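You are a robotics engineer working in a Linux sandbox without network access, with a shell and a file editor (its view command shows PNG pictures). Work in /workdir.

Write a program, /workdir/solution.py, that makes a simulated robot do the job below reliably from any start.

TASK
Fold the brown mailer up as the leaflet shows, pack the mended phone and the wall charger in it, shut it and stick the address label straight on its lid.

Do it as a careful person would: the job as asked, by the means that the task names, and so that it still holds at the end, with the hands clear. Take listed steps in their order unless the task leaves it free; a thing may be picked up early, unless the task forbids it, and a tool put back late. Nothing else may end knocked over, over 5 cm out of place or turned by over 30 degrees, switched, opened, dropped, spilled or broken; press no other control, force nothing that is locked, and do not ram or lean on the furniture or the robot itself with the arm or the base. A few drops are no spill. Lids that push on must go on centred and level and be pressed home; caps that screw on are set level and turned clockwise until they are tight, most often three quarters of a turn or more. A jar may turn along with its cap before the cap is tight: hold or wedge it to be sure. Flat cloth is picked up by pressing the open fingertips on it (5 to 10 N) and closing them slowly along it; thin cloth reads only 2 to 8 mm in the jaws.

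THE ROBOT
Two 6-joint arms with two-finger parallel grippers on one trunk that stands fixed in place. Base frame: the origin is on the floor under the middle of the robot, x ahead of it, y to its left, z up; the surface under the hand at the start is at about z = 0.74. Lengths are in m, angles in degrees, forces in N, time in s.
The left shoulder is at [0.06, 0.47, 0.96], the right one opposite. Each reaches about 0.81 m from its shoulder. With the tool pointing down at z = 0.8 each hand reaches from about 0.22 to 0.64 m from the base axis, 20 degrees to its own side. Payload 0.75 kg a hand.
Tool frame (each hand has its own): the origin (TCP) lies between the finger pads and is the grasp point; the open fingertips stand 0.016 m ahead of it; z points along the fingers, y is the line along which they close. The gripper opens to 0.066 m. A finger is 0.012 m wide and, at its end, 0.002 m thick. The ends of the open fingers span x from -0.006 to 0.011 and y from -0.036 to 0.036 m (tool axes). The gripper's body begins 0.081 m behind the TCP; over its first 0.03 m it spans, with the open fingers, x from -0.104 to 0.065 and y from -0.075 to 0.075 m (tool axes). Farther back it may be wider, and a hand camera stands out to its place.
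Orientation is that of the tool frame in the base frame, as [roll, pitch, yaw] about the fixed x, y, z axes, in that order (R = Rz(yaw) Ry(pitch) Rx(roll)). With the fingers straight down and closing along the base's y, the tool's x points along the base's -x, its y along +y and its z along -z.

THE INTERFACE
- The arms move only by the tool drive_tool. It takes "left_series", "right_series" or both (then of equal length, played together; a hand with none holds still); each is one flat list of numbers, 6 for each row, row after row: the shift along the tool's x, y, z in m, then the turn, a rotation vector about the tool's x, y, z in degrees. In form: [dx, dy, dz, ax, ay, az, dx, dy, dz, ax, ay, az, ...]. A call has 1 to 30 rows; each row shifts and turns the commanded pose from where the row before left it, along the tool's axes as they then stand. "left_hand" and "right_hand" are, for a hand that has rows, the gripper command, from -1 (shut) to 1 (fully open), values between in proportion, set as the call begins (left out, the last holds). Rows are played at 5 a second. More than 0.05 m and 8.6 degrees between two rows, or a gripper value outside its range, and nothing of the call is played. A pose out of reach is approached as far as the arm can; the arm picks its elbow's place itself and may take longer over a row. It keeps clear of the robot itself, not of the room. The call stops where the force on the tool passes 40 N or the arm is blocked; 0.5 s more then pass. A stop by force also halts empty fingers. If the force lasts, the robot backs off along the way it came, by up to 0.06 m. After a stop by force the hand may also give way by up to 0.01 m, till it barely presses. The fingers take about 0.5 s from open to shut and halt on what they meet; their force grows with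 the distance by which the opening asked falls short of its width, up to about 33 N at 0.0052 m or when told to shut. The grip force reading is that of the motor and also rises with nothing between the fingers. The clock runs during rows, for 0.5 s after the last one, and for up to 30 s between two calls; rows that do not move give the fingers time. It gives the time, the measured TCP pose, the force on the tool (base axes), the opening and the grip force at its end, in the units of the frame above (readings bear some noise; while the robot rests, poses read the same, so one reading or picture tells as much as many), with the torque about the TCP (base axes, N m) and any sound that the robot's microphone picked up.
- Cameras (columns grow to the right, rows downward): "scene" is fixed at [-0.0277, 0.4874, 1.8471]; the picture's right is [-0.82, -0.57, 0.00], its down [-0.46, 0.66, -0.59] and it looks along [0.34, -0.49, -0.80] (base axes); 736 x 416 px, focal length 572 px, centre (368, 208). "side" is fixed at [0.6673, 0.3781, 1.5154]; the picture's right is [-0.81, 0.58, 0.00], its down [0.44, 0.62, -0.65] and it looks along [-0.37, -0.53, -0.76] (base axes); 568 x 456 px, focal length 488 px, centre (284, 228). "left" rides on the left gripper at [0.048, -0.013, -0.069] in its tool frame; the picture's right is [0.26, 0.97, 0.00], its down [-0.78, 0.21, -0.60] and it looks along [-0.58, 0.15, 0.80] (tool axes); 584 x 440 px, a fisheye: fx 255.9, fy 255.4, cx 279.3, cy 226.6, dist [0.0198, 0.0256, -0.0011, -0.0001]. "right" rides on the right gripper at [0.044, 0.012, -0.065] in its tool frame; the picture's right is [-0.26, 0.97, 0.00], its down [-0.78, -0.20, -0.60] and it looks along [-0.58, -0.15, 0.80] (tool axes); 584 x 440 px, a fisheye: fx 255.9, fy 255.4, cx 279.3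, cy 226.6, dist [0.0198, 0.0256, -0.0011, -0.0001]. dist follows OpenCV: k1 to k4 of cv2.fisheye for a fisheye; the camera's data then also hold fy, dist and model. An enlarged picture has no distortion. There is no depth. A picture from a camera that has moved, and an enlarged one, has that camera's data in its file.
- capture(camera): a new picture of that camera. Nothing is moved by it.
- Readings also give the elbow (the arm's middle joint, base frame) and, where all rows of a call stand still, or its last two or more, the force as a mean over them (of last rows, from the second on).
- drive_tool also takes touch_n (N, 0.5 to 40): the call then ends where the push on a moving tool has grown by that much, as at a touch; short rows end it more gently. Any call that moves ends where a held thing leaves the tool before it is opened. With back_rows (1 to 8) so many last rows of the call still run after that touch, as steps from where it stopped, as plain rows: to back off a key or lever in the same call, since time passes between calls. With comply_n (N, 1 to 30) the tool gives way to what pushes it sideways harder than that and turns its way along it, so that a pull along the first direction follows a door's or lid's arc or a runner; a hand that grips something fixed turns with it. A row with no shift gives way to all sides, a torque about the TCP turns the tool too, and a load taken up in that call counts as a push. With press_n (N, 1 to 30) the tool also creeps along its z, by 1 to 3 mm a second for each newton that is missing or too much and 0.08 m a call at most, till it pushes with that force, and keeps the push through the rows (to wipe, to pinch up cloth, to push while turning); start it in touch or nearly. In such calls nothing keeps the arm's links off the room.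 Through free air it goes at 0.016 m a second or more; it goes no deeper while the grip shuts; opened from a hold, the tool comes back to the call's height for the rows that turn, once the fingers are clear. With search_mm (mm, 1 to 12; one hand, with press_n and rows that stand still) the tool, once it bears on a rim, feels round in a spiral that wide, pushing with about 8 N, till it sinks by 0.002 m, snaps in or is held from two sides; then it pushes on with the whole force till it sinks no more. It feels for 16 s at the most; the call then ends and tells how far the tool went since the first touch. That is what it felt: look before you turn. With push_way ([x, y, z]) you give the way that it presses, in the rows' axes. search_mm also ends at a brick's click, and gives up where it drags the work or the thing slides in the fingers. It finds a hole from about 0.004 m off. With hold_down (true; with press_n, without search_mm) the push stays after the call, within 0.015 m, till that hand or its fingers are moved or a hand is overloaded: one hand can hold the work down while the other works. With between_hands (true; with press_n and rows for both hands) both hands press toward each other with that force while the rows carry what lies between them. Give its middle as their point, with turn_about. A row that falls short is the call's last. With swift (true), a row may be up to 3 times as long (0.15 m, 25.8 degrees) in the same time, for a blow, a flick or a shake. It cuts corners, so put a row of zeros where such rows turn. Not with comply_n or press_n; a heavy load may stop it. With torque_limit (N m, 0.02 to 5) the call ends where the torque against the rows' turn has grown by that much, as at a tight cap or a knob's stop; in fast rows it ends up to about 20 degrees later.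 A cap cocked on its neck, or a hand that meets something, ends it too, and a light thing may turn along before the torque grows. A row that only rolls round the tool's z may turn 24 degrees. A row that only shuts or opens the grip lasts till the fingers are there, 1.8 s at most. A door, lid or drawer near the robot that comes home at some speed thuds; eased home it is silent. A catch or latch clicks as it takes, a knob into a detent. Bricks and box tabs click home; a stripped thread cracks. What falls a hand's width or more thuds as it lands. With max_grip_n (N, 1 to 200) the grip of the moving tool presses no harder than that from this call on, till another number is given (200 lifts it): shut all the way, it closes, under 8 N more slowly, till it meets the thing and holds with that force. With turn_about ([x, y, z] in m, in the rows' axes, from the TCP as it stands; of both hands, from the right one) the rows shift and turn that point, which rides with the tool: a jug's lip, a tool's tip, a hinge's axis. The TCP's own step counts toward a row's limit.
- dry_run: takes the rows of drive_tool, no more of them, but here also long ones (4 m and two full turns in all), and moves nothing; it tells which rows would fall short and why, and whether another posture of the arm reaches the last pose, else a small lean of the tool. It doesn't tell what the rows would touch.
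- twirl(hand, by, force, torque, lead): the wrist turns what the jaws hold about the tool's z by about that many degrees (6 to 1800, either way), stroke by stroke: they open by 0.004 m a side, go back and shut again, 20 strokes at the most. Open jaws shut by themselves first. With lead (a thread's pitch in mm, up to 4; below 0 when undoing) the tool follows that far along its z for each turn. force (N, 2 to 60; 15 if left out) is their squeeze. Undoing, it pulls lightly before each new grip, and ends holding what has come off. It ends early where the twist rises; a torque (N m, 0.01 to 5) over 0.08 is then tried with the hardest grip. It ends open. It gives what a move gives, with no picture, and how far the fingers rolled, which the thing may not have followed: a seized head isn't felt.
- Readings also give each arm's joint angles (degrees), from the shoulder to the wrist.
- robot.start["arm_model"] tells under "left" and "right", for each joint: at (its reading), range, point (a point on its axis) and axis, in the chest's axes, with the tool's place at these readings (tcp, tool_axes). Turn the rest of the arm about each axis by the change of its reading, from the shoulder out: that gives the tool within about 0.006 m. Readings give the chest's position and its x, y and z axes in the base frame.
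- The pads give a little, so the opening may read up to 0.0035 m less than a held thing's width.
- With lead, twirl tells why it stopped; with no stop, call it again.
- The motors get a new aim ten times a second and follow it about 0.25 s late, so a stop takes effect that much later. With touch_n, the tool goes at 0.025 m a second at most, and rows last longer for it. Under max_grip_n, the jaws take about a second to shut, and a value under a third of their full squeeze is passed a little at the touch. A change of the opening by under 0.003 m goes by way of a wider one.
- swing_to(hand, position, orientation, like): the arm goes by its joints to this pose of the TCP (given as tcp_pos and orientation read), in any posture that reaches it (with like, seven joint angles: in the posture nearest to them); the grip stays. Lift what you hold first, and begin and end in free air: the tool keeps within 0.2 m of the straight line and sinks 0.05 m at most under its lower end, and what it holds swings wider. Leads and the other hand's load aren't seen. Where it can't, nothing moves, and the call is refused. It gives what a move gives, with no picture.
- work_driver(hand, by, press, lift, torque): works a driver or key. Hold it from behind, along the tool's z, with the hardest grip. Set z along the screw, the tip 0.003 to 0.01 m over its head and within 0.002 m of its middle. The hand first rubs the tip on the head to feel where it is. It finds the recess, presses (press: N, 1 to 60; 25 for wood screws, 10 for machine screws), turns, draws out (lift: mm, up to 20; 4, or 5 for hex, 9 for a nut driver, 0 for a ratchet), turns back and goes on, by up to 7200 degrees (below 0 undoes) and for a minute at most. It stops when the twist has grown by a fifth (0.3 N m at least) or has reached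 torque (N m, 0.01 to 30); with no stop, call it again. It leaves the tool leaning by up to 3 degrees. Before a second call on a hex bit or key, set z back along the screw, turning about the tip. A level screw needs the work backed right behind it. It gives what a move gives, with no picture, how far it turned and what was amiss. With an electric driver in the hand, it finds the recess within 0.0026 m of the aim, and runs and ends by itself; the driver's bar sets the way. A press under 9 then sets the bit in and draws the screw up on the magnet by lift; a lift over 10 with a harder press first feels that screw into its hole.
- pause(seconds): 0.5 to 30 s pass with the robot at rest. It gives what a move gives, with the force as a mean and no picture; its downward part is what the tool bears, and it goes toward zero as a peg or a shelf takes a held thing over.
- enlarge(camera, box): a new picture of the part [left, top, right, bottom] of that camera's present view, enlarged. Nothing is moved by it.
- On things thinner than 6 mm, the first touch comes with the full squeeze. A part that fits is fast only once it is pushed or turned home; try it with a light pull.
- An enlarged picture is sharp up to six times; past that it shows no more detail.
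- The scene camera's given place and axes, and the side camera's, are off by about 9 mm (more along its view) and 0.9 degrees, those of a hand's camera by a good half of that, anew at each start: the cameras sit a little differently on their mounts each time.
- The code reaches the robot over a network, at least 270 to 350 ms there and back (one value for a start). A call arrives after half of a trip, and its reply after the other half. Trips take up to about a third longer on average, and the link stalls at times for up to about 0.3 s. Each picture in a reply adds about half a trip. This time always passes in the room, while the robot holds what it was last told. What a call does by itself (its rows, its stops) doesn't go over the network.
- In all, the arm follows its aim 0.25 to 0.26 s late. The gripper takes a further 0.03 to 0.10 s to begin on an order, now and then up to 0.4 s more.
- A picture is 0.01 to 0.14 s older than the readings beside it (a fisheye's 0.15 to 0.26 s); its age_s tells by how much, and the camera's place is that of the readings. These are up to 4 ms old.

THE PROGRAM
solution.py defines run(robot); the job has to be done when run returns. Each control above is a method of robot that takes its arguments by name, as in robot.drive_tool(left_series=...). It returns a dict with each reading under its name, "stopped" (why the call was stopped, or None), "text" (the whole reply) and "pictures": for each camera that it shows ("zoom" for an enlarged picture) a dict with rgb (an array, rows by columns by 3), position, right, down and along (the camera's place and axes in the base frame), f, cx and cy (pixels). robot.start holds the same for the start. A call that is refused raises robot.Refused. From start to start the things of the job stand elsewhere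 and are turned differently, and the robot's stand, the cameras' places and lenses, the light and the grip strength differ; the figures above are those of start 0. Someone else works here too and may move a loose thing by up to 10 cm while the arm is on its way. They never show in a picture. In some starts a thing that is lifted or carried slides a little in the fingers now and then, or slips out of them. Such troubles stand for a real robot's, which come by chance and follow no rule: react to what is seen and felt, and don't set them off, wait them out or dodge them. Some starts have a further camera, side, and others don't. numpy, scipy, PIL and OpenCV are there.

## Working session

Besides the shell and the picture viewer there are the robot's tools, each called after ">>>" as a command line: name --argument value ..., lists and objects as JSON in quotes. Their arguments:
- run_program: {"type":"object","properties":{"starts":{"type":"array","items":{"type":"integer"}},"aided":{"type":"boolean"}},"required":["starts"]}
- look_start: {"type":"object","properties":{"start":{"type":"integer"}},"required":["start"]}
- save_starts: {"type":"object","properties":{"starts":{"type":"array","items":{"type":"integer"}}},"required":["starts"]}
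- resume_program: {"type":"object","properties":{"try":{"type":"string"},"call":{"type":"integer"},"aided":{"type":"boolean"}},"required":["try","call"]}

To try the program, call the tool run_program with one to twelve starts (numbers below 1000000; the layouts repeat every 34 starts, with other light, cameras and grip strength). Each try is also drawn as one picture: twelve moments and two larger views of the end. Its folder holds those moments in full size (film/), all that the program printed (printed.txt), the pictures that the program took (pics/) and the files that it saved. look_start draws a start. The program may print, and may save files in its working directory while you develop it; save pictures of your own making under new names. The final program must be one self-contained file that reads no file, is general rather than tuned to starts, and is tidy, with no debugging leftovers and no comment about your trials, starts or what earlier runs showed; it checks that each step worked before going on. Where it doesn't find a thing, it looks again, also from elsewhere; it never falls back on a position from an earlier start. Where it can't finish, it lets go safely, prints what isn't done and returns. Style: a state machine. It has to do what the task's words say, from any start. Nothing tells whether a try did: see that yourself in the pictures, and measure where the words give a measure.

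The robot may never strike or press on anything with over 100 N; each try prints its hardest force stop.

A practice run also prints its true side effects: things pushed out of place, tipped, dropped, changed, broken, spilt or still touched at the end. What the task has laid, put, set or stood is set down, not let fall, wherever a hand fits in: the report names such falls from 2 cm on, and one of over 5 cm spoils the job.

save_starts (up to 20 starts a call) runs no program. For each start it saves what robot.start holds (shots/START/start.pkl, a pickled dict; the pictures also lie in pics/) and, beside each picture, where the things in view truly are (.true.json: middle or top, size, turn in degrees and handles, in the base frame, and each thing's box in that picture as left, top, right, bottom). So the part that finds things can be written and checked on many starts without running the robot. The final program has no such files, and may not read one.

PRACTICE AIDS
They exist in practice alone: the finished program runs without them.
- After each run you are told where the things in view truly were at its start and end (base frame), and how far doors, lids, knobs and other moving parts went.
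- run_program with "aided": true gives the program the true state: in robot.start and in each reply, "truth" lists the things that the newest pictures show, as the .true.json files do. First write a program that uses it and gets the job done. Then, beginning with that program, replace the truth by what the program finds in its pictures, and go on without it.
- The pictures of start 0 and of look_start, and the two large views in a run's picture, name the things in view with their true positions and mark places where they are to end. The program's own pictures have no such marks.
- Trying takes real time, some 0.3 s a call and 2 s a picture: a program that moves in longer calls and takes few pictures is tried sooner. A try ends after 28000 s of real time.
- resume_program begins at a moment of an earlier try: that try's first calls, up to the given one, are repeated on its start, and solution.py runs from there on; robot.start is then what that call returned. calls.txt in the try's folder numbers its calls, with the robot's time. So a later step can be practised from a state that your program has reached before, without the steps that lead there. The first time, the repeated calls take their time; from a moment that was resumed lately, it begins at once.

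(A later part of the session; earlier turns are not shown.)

```bash
cd /workdir; cat src/poses.py src/bench.py src/card.py
```

```text
# ---------------------------------------------------------------- hand poses in the mailer's frame

def hand(side, tip, lean=(0, 0), spin=-90, finger=None, gap=66, low=False):
    """A hand pose (mm), written for the right hand and mirrored for the left.

    lean: to where the hand leans from its tip, along u and v; spin: on which side its camera is;
    finger: the tip is that of the finger on this side; low: the tip's lowest corner counts."""
    mirror = np.array([SIGN[side], 1, 1])
    z = -unit([*np.tan(np.radians(lean)), 1]) * mirror
    R = axes(z, np.cross(-UP, np.array([cosd(spin), sind(spin), 0]) * mirror))
    p = np.array(tip, float) * mirror / 1000
    if finger is not None:
        p -= R[:, 1] * np.sign(R[:, 1] @ (np.array([*finger, 0]) * mirror)) * gap / 2000
    if low:
        p[2] += 0.005 * abs(R[2, 0]) + 0.002 * abs(R[2, 1])
    return pose(p, R)


def touching(side, name, spot, folds, lean, spin, off=0):
    """The pose that lays shut fingertips on the outer face of a panel of the right half, or off mm from it.

    Where the finger's flank would meet the panel's edge first, the tip stands that much farther off."""
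    P = panel_poses(folds)[name]
    normal, edge = -P[:3, 2], apply(P, RIM[RIM_PANEL == NAMES.index(name)])
    tip = apply(P, [spot[0] / 1000, spot[1] / 1000, 0]) * 1000
    tip += normal * (np.abs(normal @ hand('right', tip, lean, spin)[:3, :2]) @ [5, 2])
    while hand_distance(hand('right', tip, lean, spin), 0, edge).min() < 0:
        tip += normal
    return hand(side, tip + off * normal, lean, spin)


def on_card(side, u, v, lean, spin=-90):
    return hand(side, [u, v, CARD * 1000], lean, spin, low=True)


def across_front(side, u, lean=-3.5, z=1.5, v=-52.3, gap=66):
    """The open hand across the flat front wall, turned about the fingertip that stands in its crease."""
    return hand(side, [u, v, z], (0, lean), 0, (0, 1), gap)


def tipping(grasp, a):
    """The hand that holds the front wall, with the floor tipped up about the back crease."""
    return pose([grasp[0, 3], 0.0515 - 0.103 * cosd(a), 0.103 * sind(a) + 0.001], grasp[:3, :3])


def before_front(side, a):
    return hand(side, [25, -75.5 - 59 * cosd(a), max(8, 59 * sind(a) - 18)], (22, 0))


def on_front(side, a):
    return touching(side, 'front', (25, -96), {'front': a}, (22, np.interp(a, [40, 100], [0, -5])), -90)


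def behind_back(side, a):
    """Shut fingers under the lid, then ever nearer to the back crease as the wall goes over."""
    r, lean = np.interp(a, [85, 140, 146], [180, 65, 50]), (np.interp(a, [70, 125], [58, 20]), np.interp(a, [70, 110], [0, 10]))
    return hand(side, [np.interp(a, [85, 140], [45, 10]), 51.5 + r * cosd(a) + 6 * sind(a), r * sind(a) - 3 * cosd(a)], lean)


def holding(side, front, u=45, lean=25):
    return hand(side, [u, -51.5 - 45 * cosd(front), 32], (lean, 0), 180)


def on_ear(side, wall, a, off=0):
    folds = {'front': 90, 'back': 88, f'right {wall} ear': a}
    return touching(side, f'right {wall} ear', (122, 72 if wall == 'back' else -72), folds, (50, 0), -90, off)


def on_back(side, a, off=0):
    return touching(side, 'back', (70, 92), {'back': a}, (55, 12), -90, off)


def under_side(side, u):
    return hand(side, [u, -12, 22], (50, 0))


def on_side(side, a):
    lean, spin = np.interp(a, [25, 45, 70, 92], [50, 42, 32, 22]), np.interp(a, [45, 70, 92], [-90, -45, 30])
    return touching(side, 'right inner', (186, -12), {'right outer': a}, (lean, 0), spin)


def astride_side(side, u, z, lean, gap):
    return hand(side, [u, -8, z], (lean, -6), 90, (-1, 0), gap)


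def on_rim(side, z):
    return hand(side, [79.5, -8, z], (0, -6), 0)


def on_wing(side, a, off=0):
    folds = {'back': np.interp(a, [80, 130], [91, 84]), 'lid': np.interp(a, [70, 140], [10, -8]), 'right wing': a}
    return touching(side, 'right wing', (117, 155), folds, (55, np.interp(a, [60, 150], [0, -25])), -90, off)


def pinching_tuck(side, back, lid, tuck):
    frame = lambda **folds: panel_poses({'back': back, **folds})['tuck']
    tip = apply(frame(), [0, 0.246, CARD / 2]) * 1000
    return frame(lid=lid, tuck=tuck) @ inv(frame()) @ hand(side, [20, *tip[1:]], (20, 4), 180)


def steadying(side, z):
    return hand(side, [86, 0, z], (42, 0), 0, gap=60, low=True)


def lid_spot(r, lid, tuck=0):
    """A spot (mm) on the outside of the tuck flap, r beyond its crease, or on the lid if r is below zero."""
    poses = panel_poses({'back': np.interp(lid, [-45, -30], [85, 89]), 'lid': lid, 'tuck': tuck})
    return apply(poses['tuck' if r > 0 else 'lid'], [0.02, 0.2102 + r / 1000, 0]) * 1000


def behind_lid(side, lid, r, lean, off=0):
    """The open hand's far finger behind the lid, r from the tuck flap's crease."""
    tip = max(lid_spot(-r, lid), lid_spot(0, lid) - r * np.array([0, sind(lean), cosd(lean)]), key=lambda p: p[1])
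    return hand(side, tip + [0, off, 0], (10, lean), 180, (0, 1))


def astride_lid(side, lid, tuck, a, b):
    """One finger on the lid and one on the tuck flap, a and b from their crease: the pose and the opening."""
    A, B = lid_spot(-a, lid), lid_spot(b, lid, tuck)
    gap = np.linalg.norm(A - B)
    return hand(side, A, (10, np.degrees(np.arcsin((B[2] - A[2]) / gap))), 180, (0, 1), gap), gap / 1000


def on_lid(side, lid, lean=0, gap=66):
    return hand(side, lid_spot(-47, lid), (10, lean), 180, (0, 1), gap)


def gripping(lean, z):
    """The right hand across the middle of a thing that lies with its length along u."""
    return hand('right', [0, 0, z], (lean, 0), 180)


def pinching_label(swing, spin, back=0, up=0):
    """The left hand at the near end of the label, in the label's frame; it may swing about its closing line."""
    T = hand('left', [0, -28 - back, up], (0, -50), spin)
    return T @ pose(R=rot([0, np.radians(swing), 0]))


LABEL_SPOT = pose([0.016, 0, 0.061])
LABEL_GRIPS = ((0, 0), (0, 180), (20, 0), (-20, 180), (40, 0), (-40, 180), (-40, 0), (40, 180))


def laying(grip, a, up=0, back=0):
    """The hand that holds the label by its near end, with its far end on the lid and a degrees between them."""
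    return LABEL_SPOT @ pinching_label(*grip, 66 * cosd(a) - 65 + back, 66 * sind(a) + up)


def label_in_fingers(grip):
    """The label's frame in that of the hand, once it stands straight out from the fingers."""
    return inv(pinching_label(*grip)) @ pose([0, -0.028, 0], rot([np.radians(-40), 0, 0])) @ pose([0, 0.028, 0])


def on_label(u=0, v=25, z=0):
    return LABEL_SPOT @ hand('right', [u, v, z], (25, 28), 180, low=True)


def dabbing(v, z=0):
    return LABEL_SPOT @ hand('right', [0, v, z], (0, 0), -90)

# ---------------------------------------------------------------- moving about the bench

class Bench(Hands):
    """Both hands, with what is known of the mailer and of the things round it."""

    def __init__(self, robot):
        super().__init__(robot)
        self.box, self.folds, self.room = None, dict.fromkeys(CREASES, 0.), None

    def spare(self, T, gap, X, load):
        """The least distance of a hand and its load from the points X, the table, the robot's stand and the things about."""
        P = hand_points(T, gap)
        near = X[np.abs(X - apply(T, [0, 0, -0.08])).max(1) < 0.2]
        distances = [P[:, 2] - TABLE, np.maximum(P[:, 0] - STAND_FRONT, P[:, 2] - STAND_TOP), hand_distance(T, gap, near)]
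        if self.room:
            distances.append(self.room.clearance(P))
        if load:
            distances.append(block_distance(T @ load[0], load[1], near))
        return np.concatenate(distances).min()

    def parking(self, side, like=None):
        """A pose beside the mailer from which the hand's camera sees it."""
        T = on_table(0.3, np.clip(self.box[1, 3], -0.12, 0.06), -90) @ hand(side, [220, 0, 160], (25, 0))
        return T if like is None else pose(T[:3, 3], axes(T[:3, 2], like[:3, 1]))

    def routes(self, side, A, B):
        """Poses to go by from A to B: first plain ones, then ever more roundabout ones."""
        over = lambda T, h: raised(T, max(0, h - (T[2, 3] - TABLE) * 1000))
        yield []
        for h in (60, 110, 160):
            yield [over(A, h), over(B, h)]
        for h, back in grid([0, 110, 160], [0, 50]):
            yield [over(backed(A, back), h), self.parking(side, A), self.parking(side, B), over(backed(B, back), h)]
        chance = np.random.default_rng(0)
        for k in range(150):
            out, into = (raised(backed(T, chance.uniform(0, 90)), chance.uniform(0, 30 + k)) for T in (A, B))
            middle = between(out, into, chance.uniform())
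            middle[:3, 3] += chance.uniform([-0.12, -0.12, 0], [0.08, 0.12, 0.14])
            yield [out, middle, into]

    def travel(self, side, T, gap=None):
        """Take a hand to a pose by a way that is clear, and set its opening."""
        arm, other = self.arm[side], self.arm[OTHER[side]]
        gap = arm.grip if gap is None else gap
        A, goal = arm.goal, arm.posture(T)
        if goal is None:
            raise Trouble(f'the {side} hand cannot reach {np.round(T[:3, 3], 3)}')
        X = np.vstack([hand_points(other.T, other.gap), card_points(self.box, self.folds)])
        spare = lambda P: self.spare(P, max(gap, arm.gap), X, arm.load)
        ends = [(spare(E), E) for E in (A, T)]
        best, most = None, -0.012
        for k, route in enumerate(self.routes(side, A, T)):
            stops = [arm.aim] + [arm.posture(P) for P in route] + [goal]
            if any(q is None for q in stops):
                continue
            path, least = [], 1
            for a, b in zip(stops, stops[1:]):
                n = max(np.abs(b - a).max() / 0.13, apart(arm.true(a), arm.true(b))[0] / 0.03)
                path += list(np.linspace(a, b, int(np.ceil(n)) + 1)[1:])
            for P in map(arm.true, path):
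                least = min(least, spare(P) - min(0.02, *(e + 0.15 * apart(P, E)[0] for e, E in ends)))
                if least < most:
                    break
            else:
                best, most = path or [goal], least
            if most > -0.001 - 1e-4 * k:
                break
        if k > 9: print('route',k,round(most*1000))  #dev
        if best is None:
            raise Trouble(f'the {side} hand finds no clear way to {np.round(T[:3, 3], 3)}')
        self.lead({side: best}, {side: gap}, {side: np.zeros(3)}, free=True, wait=1)

    def park(self, *sides):
        for side in sides:
            distance, angle = apart(self.arm[side].goal, self.parking(side))
            if distance > 0.03 or angle > 5:
                self.travel(side, self.parking(side))

    def work(self, side, poses, push=None, gap=None, **options):
        """Lead a hand through poses in the mailer's frame; push is a force in that frame, mirrored for the left hand."""
        force = None if push is None else {side: self.box[:3, :3] @ np.multiply(push, [SIGN[side], 1, 1])}
        self.go({side: [self.box @ T for T in poses]}, force=force, grip=None if gap is None else {side: gap}, **options)

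    def bear_down(self, force, *sides):
        self.go({}, force={s: -force * UP for s in sides}, wait=1)

    def relax(self, *sides):
        """Stop pushing, so that the hands stay where they are."""
        for s in sides:
            self.arm[s].trim = np.zeros(6)
        self.lead({s: [self.arm[s].q] for s in sides}, force={s: np.zeros(3) for s in sides})

    def lift_off(self, *sides):
        self.relax(*sides)
        self.go({s: [raised(self.arm[s].goal, h) for h in (5, 25)] for s in sides}, step=0.012)

    def back_off(self, side, height=0.09):
        """Draw a hand back along its fingers till their tips are at this height."""
        T = self.arm[side].goal
        self.go({side: backed(T, np.clip((TABLE + height - T[2, 3]) / -T[2, 2] * 1000, 20, 110))}, sliding=True)

# ---------------------------------------------------------------- the mailer
# Its frame lies under the middle of its floor: u to the right, v to the back, z up.

CARD = 0.0026
Panel = namedtuple('Panel', 'parent pivot axis outline')


def panel(parent, pivot, axis, outline):
    outline = np.array(outline) / 1000
    if cv2.contourArea(np.float32(outline), True) < 0:
        outline = outline[::-1]
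    return Panel(parent, np.array([*np.divide(pivot, 1000), CARD / 2]), np.array([*axis, 0.]), outline)


def cut_blank():
    """The panels as they lie flat (mm), each with the crease that joins it to its parent."""
    whole = lambda half: half + [(-u, v) for u, v in half[::-1]]
    panels = {
        'floor': panel(None, (0, 0), (1, 0), whole([(88.3, -51.5), (88.3, 51.5)])),
        'front': panel('floor', (0, -51.5), (-1, 0), whole(
            [(0.01, -100.3), (5.1, -101.7), (8.8, -105.4), (10.2, -110.4), (85, -110.4), (85, -51.5)])),
        'back': panel('floor', (0, 51.5), (1, 0), whole([(85, 51.5), (85, 110.6)])),
        'lid': panel('back', (0, 110.6), (1, 0), whole([(77, 110.6), (77, 210.2)])),
        'tuck': panel('lid', (0, 210.2), (1, 0), whole(
            [(72.1, 210.2), (72.1, 240.7), (70.5, 249), (65.7, 256.3), (58.5, 261), (50, 262.7)]))}
    ear = [(85, 107.8), (107.7, 106.7), (131.5, 92.7), (131.5, 59.2), (127.3, 55), (85, 54.5)]
    flaps = (
        ('outer', 'floor', 88.3, [(88.3, -51.5), (93, -52.8), (147.3, -52.8), (147.3, 52.8), (93, 52.8), (88.3, 51.5)]),
        ('top', '{} outer', 147.3, [(147.3, -48.6), (154.1, -48.6), (154.1, 48.6), (147.3, 48.6)]),
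        ('inner', '{} top', 154.1, [(154.1, -48.6), (209.6, -45.5), (209.6, -9.1), (212.6, -7), (212.6, 7), (209.6, 9.1),
                                    (209.6, 45.5), (154.1, 48.6)]),
        ('front ear', 'front', 85, [(u, -v) for u, v in ear]),
        ('back ear', 'back', 85, ear),
        ('wing', 'lid', 77, [(77, 203.3), (126.3, 186.2), (126.3, 155), (115, 136.7), (101.5, 122.7), (91.5, 117), (77, 113.7)]))
    for side, sign in SIGN.items():
        for name, parent, crease, outline in flaps:
            panels[f'{side} {name}'] = panel(parent.format(side), (sign * crease, 0), (0, -sign), [(sign * u, v) for u, v in outline])
    return panels


PANELS = cut_blank()
NAMES = list(PANELS)
CREASES = NAMES[1:]
SLOTS = [np.array([(s * 78.8, -10.9), (s * 78.8, 10.9), (s * 83.4, 10.9), (s * 83.4, -10.9)][::s]) / 1000 for s in (-1, 1)]


def carries(crease, name):
    return name is not None and (name == crease or carries(crease, PANELS[name].parent))


def panel_poses(folds):
    """Where each panel is, in the mailer's frame, when the creases are folded by these angles."""
    poses = {'floor': np.eye(4)}
    for name in CREASES:
        p = PANELS[name]
        R = rot(p.axis * np.radians(folds.get(name, 0.)))
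        poses[name] = poses[p.parent] @ pose(p.pivot - R @ p.pivot, R)
    return poses


def along_outline(outline, step):
    """Points along a polygon, and the outward direction at each."""
    points, outward = [], []
    for a, b in zip(outline, np.roll(outline, -1, 0)):
        n = int(round(np.linalg.norm(b - a) / step))
        points += [a + (b - a) * (k + 0.5) / n for k in range(n)]
        outward += [unit(b - a)[::-1] * [1, -1]] * n
    return np.array(points), np.array(outward)


def rim_samples():
    """Points round all panels: the panel, the place, the outward direction and the crease (0 at a cut edge)."""
    rows = []
    for k, (name, own) in enumerate(PANELS.items()):
        joins = [c for c in CREASES if name in (c, PANELS[c].parent)]
        for outline in [own.outline] + SLOTS * (name == 'floor'):
            for xy, out in zip(*along_outline(outline, 0.005)):
                on = [c for c in joins if abs((xy - PANELS[c].pivot[:2]) @ PANELS[c].axis[1::-1]) < 1e-4]
                rows.append([k, *xy, 0, *out, 0, NAMES.index(on[0]) if on else 0])
    rows = np.array(rows)
    return rows[:, 0].astype(int), rows[:, 1:4], rows[:, 4:7], rows[:, 7].astype(int)


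RIM_PANEL, RIM, RIM_OUT, RIM_CREASE = rim_samples()
CARRIES = np.array([[carries(c, name) for c in CREASES] for name in NAMES])


def inside(outline, xy):
    a, b, x, y = outline.T, np.roll(outline, -1, 0).T, xy[:, :1], xy[:, 1:2]
    return (((a[1] > y) != (b[1] > y)) & (x < a[0] + (y - a[1]) * (b[0] - a[0]) / (b[1] - a[1] + 1e-12))).sum(1) % 2 == 1


def panel_fill(name):
    outline = PANELS[name].outline
    xy = grid(*[np.arange(a + 0.006, b, 0.012) for a, b in zip(outline.min(0), outline.max(0))])
    xy = np.vstack([xy[inside(outline, xy)], RIM[RIM_PANEL == NAMES.index(name), :2][::2]])
    return np.column_stack([xy, np.full(len(xy), CARD / 2)])


FILL = {name: panel_fill(name) for name in NAMES}


def card_points(box, folds):
    return np.vstack([apply(box @ T, FILL[name]) for name, T in panel_poses(folds).items()])


def edges_in_view(folds, eye):
    """The edges that an eye sees: points, outward directions, directions along them and their panels."""
    frames = np.array(list(panel_poses(folds).values()))
    eyes = np.einsum('kji,kj->ki', frames[:, :3, :3], eye - frames[:, :3, 3])
    faces = CARD * (eyes[:, 2] > CARD / 2)
    R = frames[RIM_PANEL, :3, :3]
    X = np.einsum('nij,nj->ni', R, RIM + faces[RIM_PANEL, None] * UP) + frames[RIM_PANEL, :3, 3]
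    far = np.linalg.norm(eye - X, axis=1)
    bent = np.array([True] + [abs(folds.get(c, 0)) > 25 for c in CREASES])
    seen = (np.abs(eyes[RIM_PANEL, 2]) > 0.12 * far) & bent[RIM_CREASE]
    for k, name in enumerate(NAMES):
        L = apply(inv(frames[k]), X)
        t = (faces[k] - L[:, 2]) / (eyes[k, 2] - L[:, 2] + 1e-12)
        behind = np.flatnonzero(seen & (RIM_PANEL != k) & (t * far > 0.001) & (t < 1))
        seen[behind[inside(PANELS[name].outline, L[behind] + t[behind, None] * (eyes[k] - L[behind]))]] = False
    out = np.einsum('nij,nj->ni', R[seen], RIM_OUT[seen])
    return X[seen], out, np.cross(out, R[seen, :, 2]), RIM_PANEL[seen]
```

```bash
cd /workdir; cat src/plan.py
```

```text
# ---------------------------------------------------------------- making room to work

PLACES = grid(np.arange(0.25, 0.425, 0.0125), np.arange(-0.26, 0.17, 0.02), np.arange(-135, -44, 5))
RESTS = grid(np.arange(0.22, 0.62, 0.02), np.arange(-0.5, 0.05, 0.02), np.arange(-180, 180, 30))
FLOOR = np.column_stack([PANELS['floor'].outline, np.zeros(4)])
AMPLE = 0.016
HALF_TURNS = (np.eye(4), np.diag([-1., -1, 1, 1]))
GOODS = ('phone', 'charger')
DRAG_SPOTS = ((115, 20), (115, -25), (105, 80), (100, 165), (58, 85), (58, 160), (58, 20))


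def outline_points(folds):
    frames = np.array(list(panel_poses(folds).values()))
    return (np.einsum('nij,nj->ni', frames[RIM_PANEL, :3, :3], RIM) + frames[RIM_PANEL, :3, 3])[RIM_CREASE == 0][::3]


def footprint(name):
    return lattice(*np.outer(SIZES[name][:2], [-0.5, 0.5]), (0.008, 0.008), step=0.012)


class Planner(Sight):
    """Chooses places at which the hands can do a step, and moves the mailer and the goods there.

    A need is a hand, its pose in the frame of a thing and its opening."""

    def __init__(self, robot):
        super().__init__(robot)
        self.holder, self.borrowed = None, None

    def card_margin(self, frames, but=(), off=()):
        """The room round the mailer at each of many frames; it is also to keep off open hands at the poses off."""
        edges = self.room.clearance(carried(frames, outline_points(self.folds)), but).min(1)
        margin = np.minimum(edges, self.room.support(carried(frames, FLOOR)).min(1))
        for T in off:
            k = np.flatnonzero(margin > -0.01)
            X = carried(frames[k], card_points(np.eye(4), self.folds)[::5])
            margin[k] = np.minimum(margin[k], hand_distance(T, OPEN, X.reshape(-1, 3)).reshape(X.shape[:2]).min(1).clip(0.018) - 0.013)
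        return margin

    def hand_margin(self, frames, needs, margin=AMPLE, but=()):
        """The room that the needs leave, at most the given margin, for each of many frames."""
        frames = np.array(frames)
        margin = np.minimum(margin, np.full(len(frames), AMPLE))
        for side, T, _ in needs:
            k = np.flatnonzero(margin > -0.01)
            if len(k):
                margin[k] = np.minimum(margin[k], (self.arm[side].ease(frames[k] @ T) - 4) * 0.002)
            if T[2, 3] < 0.004:
                margin[k] = np.minimum(margin[k], self.room.support(carried(frames[k], apply(T, FINGERTIPS))).min(1))
        for side, T, gap in needs:
            k = np.flatnonzero(margin > -0.01)
            X = carried(frames[k], hand_points(T, gap))
            stand = np.maximum(X[..., 0] - STAND_FRONT - 0.004, X[..., 2] - STAND_TOP).min(1)
            margin[k] = np.min([margin[k], 2 * stand, self.room.clearance(X, but).min(1) - 0.003], axis=0)
        return margin

    def best_place(self, ways, but=(), off=()):
        """Of several ways, each a list of needs, the one with most room; the place for it and its margin."""
        here = where(self.box)
        places = np.vstack([here, PLACES])
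        frames = frames_at(places)
        card = np.minimum(self.card_margin(frames, but, off), AMPLE)
        tight = max(0, 0.004 - self.card_margin(frames[:1], but)[0])
        held = [self.grasp(self.holder)] if self.holder else []
        for f in (1, 0.8, 0.6, 0.4, 0.2):
            k = 1 + np.flatnonzero(card[1:] > -0.01)
            passing = frames_at(here + f * (places[k] - here))
            card[k] = np.minimum(card[k], 3 * (self.card_margin(passing, but) + tight))
            if f in (1, 0.6):
                card[k] = self.hand_margin(passing, held, card[k], but)
        cost = 0.03 * np.linalg.norm((places - here) * [1, 1, 0.002], axis=1) + 1e-4 * np.abs(places[:, 2] + 90)
        cost[0] -= 0.007
        margins = np.array([self.hand_margin(frames, needs, card, but) for needs in ways.values()])
        scores = np.minimum(margins, 10 * margins) - cost - 0.001 * np.arange(len(ways))[:, None]
        way, k = np.unravel_index(scores.argmax(), scores.shape)
        return list(ways)[way], frames[k] if k else None, margins[way, k]

    def make_room(self, ways, off=()):
        """Move the mailer to where one of the ways can be done. Gives that way."""
        for _ in range(6):
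            way, place, margin = self.best_place(ways, (), off)
            if margin < 0.0049 and set(GOODS) & set(self.room.things):
                other_way, other_place, wider = self.best_place(ways, GOODS)
                if wider > margin + 0.005:
                    end = self.box if other_place is None else other_place
                    self.clear_away(np.vstack([card_points(between(self.box, end, f), self.folds) for f in np.linspace(0, 1, 5)]
                                              + [hand_points(end @ T, gap) for _, T, gap in ways[other_way]]))
            print('room',way,None if place is None else where(place)*[1e3,1e3,1],round(margin*1000))  #dev
            if margin < -0.004:
                raise Trouble('there is no room to work')
            if place is None:
                return way
            if not self.holder and self.folds['front'] > 65 and self.folds['lid'] < 60:
                holds = [(s, holding(s, self.folds['front'], u), 0.036) for u in (45, 0, -45) for s in SIDES]
                self.take_hold(*self.roomiest(holds, [self.box, place], [1, 0.2])[0][:2])
                continue
            self.move(place)
            if self.hand_margin([self.box], ways[way], self.card_margin(self.box[None], (), off))[0] > min(0.005, margin - 0.003):
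                return way
        raise Trouble('the mailer does not go where it is put')

    # ---- moving the mailer

    def grasp(self, side):
        return side, inv(self.box) @ self.arm[side].T, self.arm[side].gap

    def roomiest(self, needs, frames, weights=1):
        """Of several needs, the one with most room at all the frames, and its margin; earlier ones are liked better."""
        margins = np.array([(AMPLE + (self.hand_margin(frames, [need]) - AMPLE) * weights).min() for need in needs])
        k = np.argmax(np.minimum(margins, 10 * margins) - 0.001 * np.arange(len(needs)))
        return needs[k], margins[k]

    def reach(self, side, T, gap):
        """Travel to a pose in the mailer's frame, and make sure that the mailer is still there."""
        before = self.box
        self.travel(side, self.box @ T, gap)
        if not self.holder:
            self.look(near=side)
            if np.divide(apart(before, self.box), (0.012, 4)).max() > 1:
                raise Trouble('the mailer has been moved')

    def press(self, force, *needs):
        """Set fingertips on the card and bear down."""
        for side, T, gap in needs:
            self.reach(side, raised(T, 18), gap)
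        self.go({side: [self.box @ raised(T, h) for h in (6, 2, -1.5)] for side, T, _ in needs}, step=0.005)
        self.bear_down(force, *(side for side, _, _ in needs))

    def carry(self, sides, place, weight, friction):
        """Move the hands that are on the mailer so that it comes to a place."""
        grasps = {s: inv(self.box) @ self.arm[s].goal for s in sides}
        pull = {s: (place @ T - self.box @ T)[:3, 3] for s, T in grasps.items()}
        self.go({}, force={s: friction * d / (np.linalg.norm(d) + 0.01) - weight * UP for s, d in pull.items()})
        self.go({s: [between(self.box, place, f) @ T for f in (0.25, 0.5, 0.75, 1)] for s, T in grasps.items()}, step=0.013, turn=4)
        self.box = place
        self.settle(*sides, within=0.004, tries=2)

    def move(self, place):
        """Take the mailer to a place, or as far toward it as there is room: by its front wall, or by pressing on it."""
        if self.holder:
            self.relax(self.holder)
            self.carry([self.holder], place, 1, 0)
            return self.look()
        if self.folds['lid'] > 60:
            choices = [[(s, hand(s, [0, 0, 61], (10, 0), 180, low=True), 0.06) for s in BOTH]]
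        else:
            spots = DRAG_SPOTS[:None if self.folds['back'] < 8 else 2]
            choices = [[(s, on_card(s, u, v, (20, lean)), 0) for u, v in spots for lean in (-10, 15)] for s in SIDES]
        for part in (1, 0.6, 0.3):
            frames = [between(self.box, place, part * f) for f in (0, 0.5, 1)]
            needs, margins = zip(*(self.roomiest(choice, frames) for choice in choices))
            if min(margins) > 0:
                break
        sides = [side for side, _, _ in needs]
        self.park(*SIDES)
        self.press(6, *needs)
        self.carry(sides, frames[-1], 6, 3 / len(sides))
        self.lift_off(*sides)
        self.park(*sides)
        self.look()

    def take_hold(self, side, T):
        self.park(OTHER[side])
        self.reach(side, backed(T, 50), 0.036)
        self.work(side, [T], step=0.015)
        self.settle(side, within=0.002)
        if self.close(side, 0, wait=4) < 0.0008:
            raise Trouble('the front wall is not between the fingers')
        self.holder, self.folds['front'] = side, 90
        self.look()

    def hold(self, side, u=45, lean=25):
        """Have the front wall between the fingers of this hand."""
        if self.holder == side and apart(self.grasp(side)[1], holding(side, 90, u, lean))[0] < 0.015:
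            return
        self.make_room({side: [(side, holding(side, 80, u, lean), 0.036)]})
        self.let_go()
        self.take_hold(side, holding(side, self.folds['front'], u, lean))

    def let_go(self):
        side, self.holder = self.holder, None
        if side:
            self.relax(side)
            self.close(side, 0.036)
            self.back_off(side)
            self.park(side)
            self.look('front')

    # ---- moving the goods

    def grip_margin(self, name, frames, lean, mailer=True):
        """The room for the hand to grip a thing at each of many frames; the mailer may be left out."""
        margin = self.hand_margin(frames, [('right', gripping(lean, z), OPEN) for z in (5, 50)], but=[name])
        card, k = card_points(self.box, self.folds), np.flatnonzero(margin > -0.01)
        if mailer and len(k):
            X = carried(np.array(frames)[k], np.vstack([hand_points(gripping(lean, z), OPEN)[::2] for z in (5, 50)]))
            near = cKDTree(card[card[:, 2] > TABLE + 0.006]).query(X, distance_upper_bound=0.04)[0]
            margin[k] = np.minimum(margin[k], near.min(1) - 0.014)
        return margin

    def grips(self, name, mailer=True):
        """The ways to pick a thing up: for each lean of the hand that has room, the frame in which to grip it."""
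        frames = [self.room.things[name] @ turn for turn in HALF_TURNS]
        margins = {lean: self.grip_margin(name, frames, lean, mailer) for lean in (8, -8, 20, -20)}
        return {lean: frames[margin.argmax()] for lean, margin in margins.items() if margin.max() > 0.002}

    def rest_margin(self, name, frames):
        """The room round a thing at each of many frames."""
        rim = carried(frames, footprint(name))
        card = cKDTree(card_points(self.box, self.folds)[:, :2]).query(rim[..., :2])[0] - 0.008
        return np.min([self.room.support(rim) - 0.006, self.room.clearance(rim, [name]), card], axis=0).min(1)

    def fetch(self, name):
        """Slide a thing that cannot be gripped where it lies to a spot nearby where it can."""
        here = where(self.room.things[name])
        shifts = grid(np.arange(-0.12, 0.121, 0.012), np.arange(-0.12, 0.121, 0.012), [0])
        margin = np.max([self.grip_margin(name, frames_at(here + shifts) @ turn, 8) for turn in HALF_TURNS], axis=0)
        margin = np.min([margin] + [self.rest_margin(name, frames_at(here + f * shifts)) + 0.02 * (1 - f) for f in (0.3, 0.6, 1)], axis=0)
        shift = shifts[np.argmax(margin - 0.05 * np.linalg.norm(shifts, axis=1))]
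        print('fetch',name,here*[1e3,1e3,1],shift*1e3,round(margin.max()*1000))  #dev
        ends = [on_table(*here[:2] + d, -90) for d in (0, shift[:2])]
        top = SIZES[name][2] * 1000
        tips = [('right', hand('right', [0, 0, top], lean, low=True), 0) for lean in ((10, 0), (0, 25), (35, -30))]
        T = max(tips, key=lambda need: self.hand_margin(ends, [need], but=[name]).min())[1]
        self.travel('right', raised(ends[0] @ T, 20), 0)
        self.settle('right', within=0.003)
        self.go({'right': [raised(ends[0] @ T, h) for h in (5, -1)]}, step=0.005)
        self.go({}, force={'right': 20 * shift - 4 * UP}, wait=1)
        self.go({'right': raised(ends[1] @ T, -1)}, step=0.01)
        self.lift_off('right')
        self.room.things[name] = on_table(*here + shift)
        self.park('right')
        raise Again

    def pick(self, name, lean):
        arm = self.arm['right']
        frame = self.grips(name)[lean]
        self.travel('right', frame @ gripping(lean, 45), OPEN)
        self.settle('right', within=0.003)
        found = self.find(name, near='right')
        found = min((found @ turn for turn in HALF_TURNS), key=lambda F: apart(F, frame)[1])
        if np.divide(apart(found, frame), (0.015, 12)).max() > 1:
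            raise Trouble(f'the {name} has been moved')
        self.go({'right': found @ gripping(lean, 25)})
        self.settle('right', within=0.0015)
        self.go({'right': found @ gripping(lean, 5)}, step=0.008)
        if abs(self.close('right', 0, wait=5) - SIZES[name][1]) > 0.007:
            raise Trouble(f'the {name} is not between the fingers')
        self.borrowed, arm.load = ('right', arm.goal), (inv(arm.goal) @ self.room.things.pop(name), SIZES[name])

    def put(self, name, T, height):
        """Set the held thing down from above, so that the hand ends at a pose."""
        self.go({'right': raised(self.arm['right'].goal, height)}, step=0.015)
        self.travel('right', raised(T, height))
        self.settle('right', within=0.002)
        self.go({'right': raised(T, 22)}, step=0.015)
        self.go({'right': T}, step=0.006, wait=1)
        if abs(self.arm['right'].gap - SIZES[name][1]) > 0.007:
            raise Slipped(f'the {name} has slipped out')
        self.close('right', min(OPEN, self.arm['right'].gap + 0.007), wait=3)
        self.borrowed = None
        self.go({'right': raised(T, 20)}, step=0.008)
        self.go({'right': raised(T, height + 10)})

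    def clear_away(self, used):
        """If one of the goods lies near these points, set it aside."""
        used = used[used[:, 2] < TABLE + 0.04]
        away = {name: block_distance(T, SIZES[name], used).min() for name, T in self.room.things.items() if name in GOODS}
        name = min(away, key=away.get)
        if away[name] > 0.012:
            return
        self.let_go()
        self.find(name)
        lean = next(iter(self.grips(name)), None)
        if lean is None:
            self.fetch(name)
        frames = frames_at(RESTS)
        margin = np.minimum(self.grip_margin(name, frames, lean), self.rest_margin(name, frames) - 0.008)
        free = cKDTree(used[:, :2]).query(carried(frames, footprint(name))[..., :2])[0].min(1)
        k = np.argmax(np.minimum(free, 0.1) + 20 * np.minimum(margin, 0.006))
        print('aside',name,RESTS[k],free[k],margin[k])  #dev
        if margin[k] > 0 and free[k] > max(away[name], 0) + 0.006:
            self.pick(name, lean)
            self.put(name, frames[k] @ gripping(lean, 5.5), 30)
            self.room.things[name] = frames[k]
            self.park('right')
            raise Again
```

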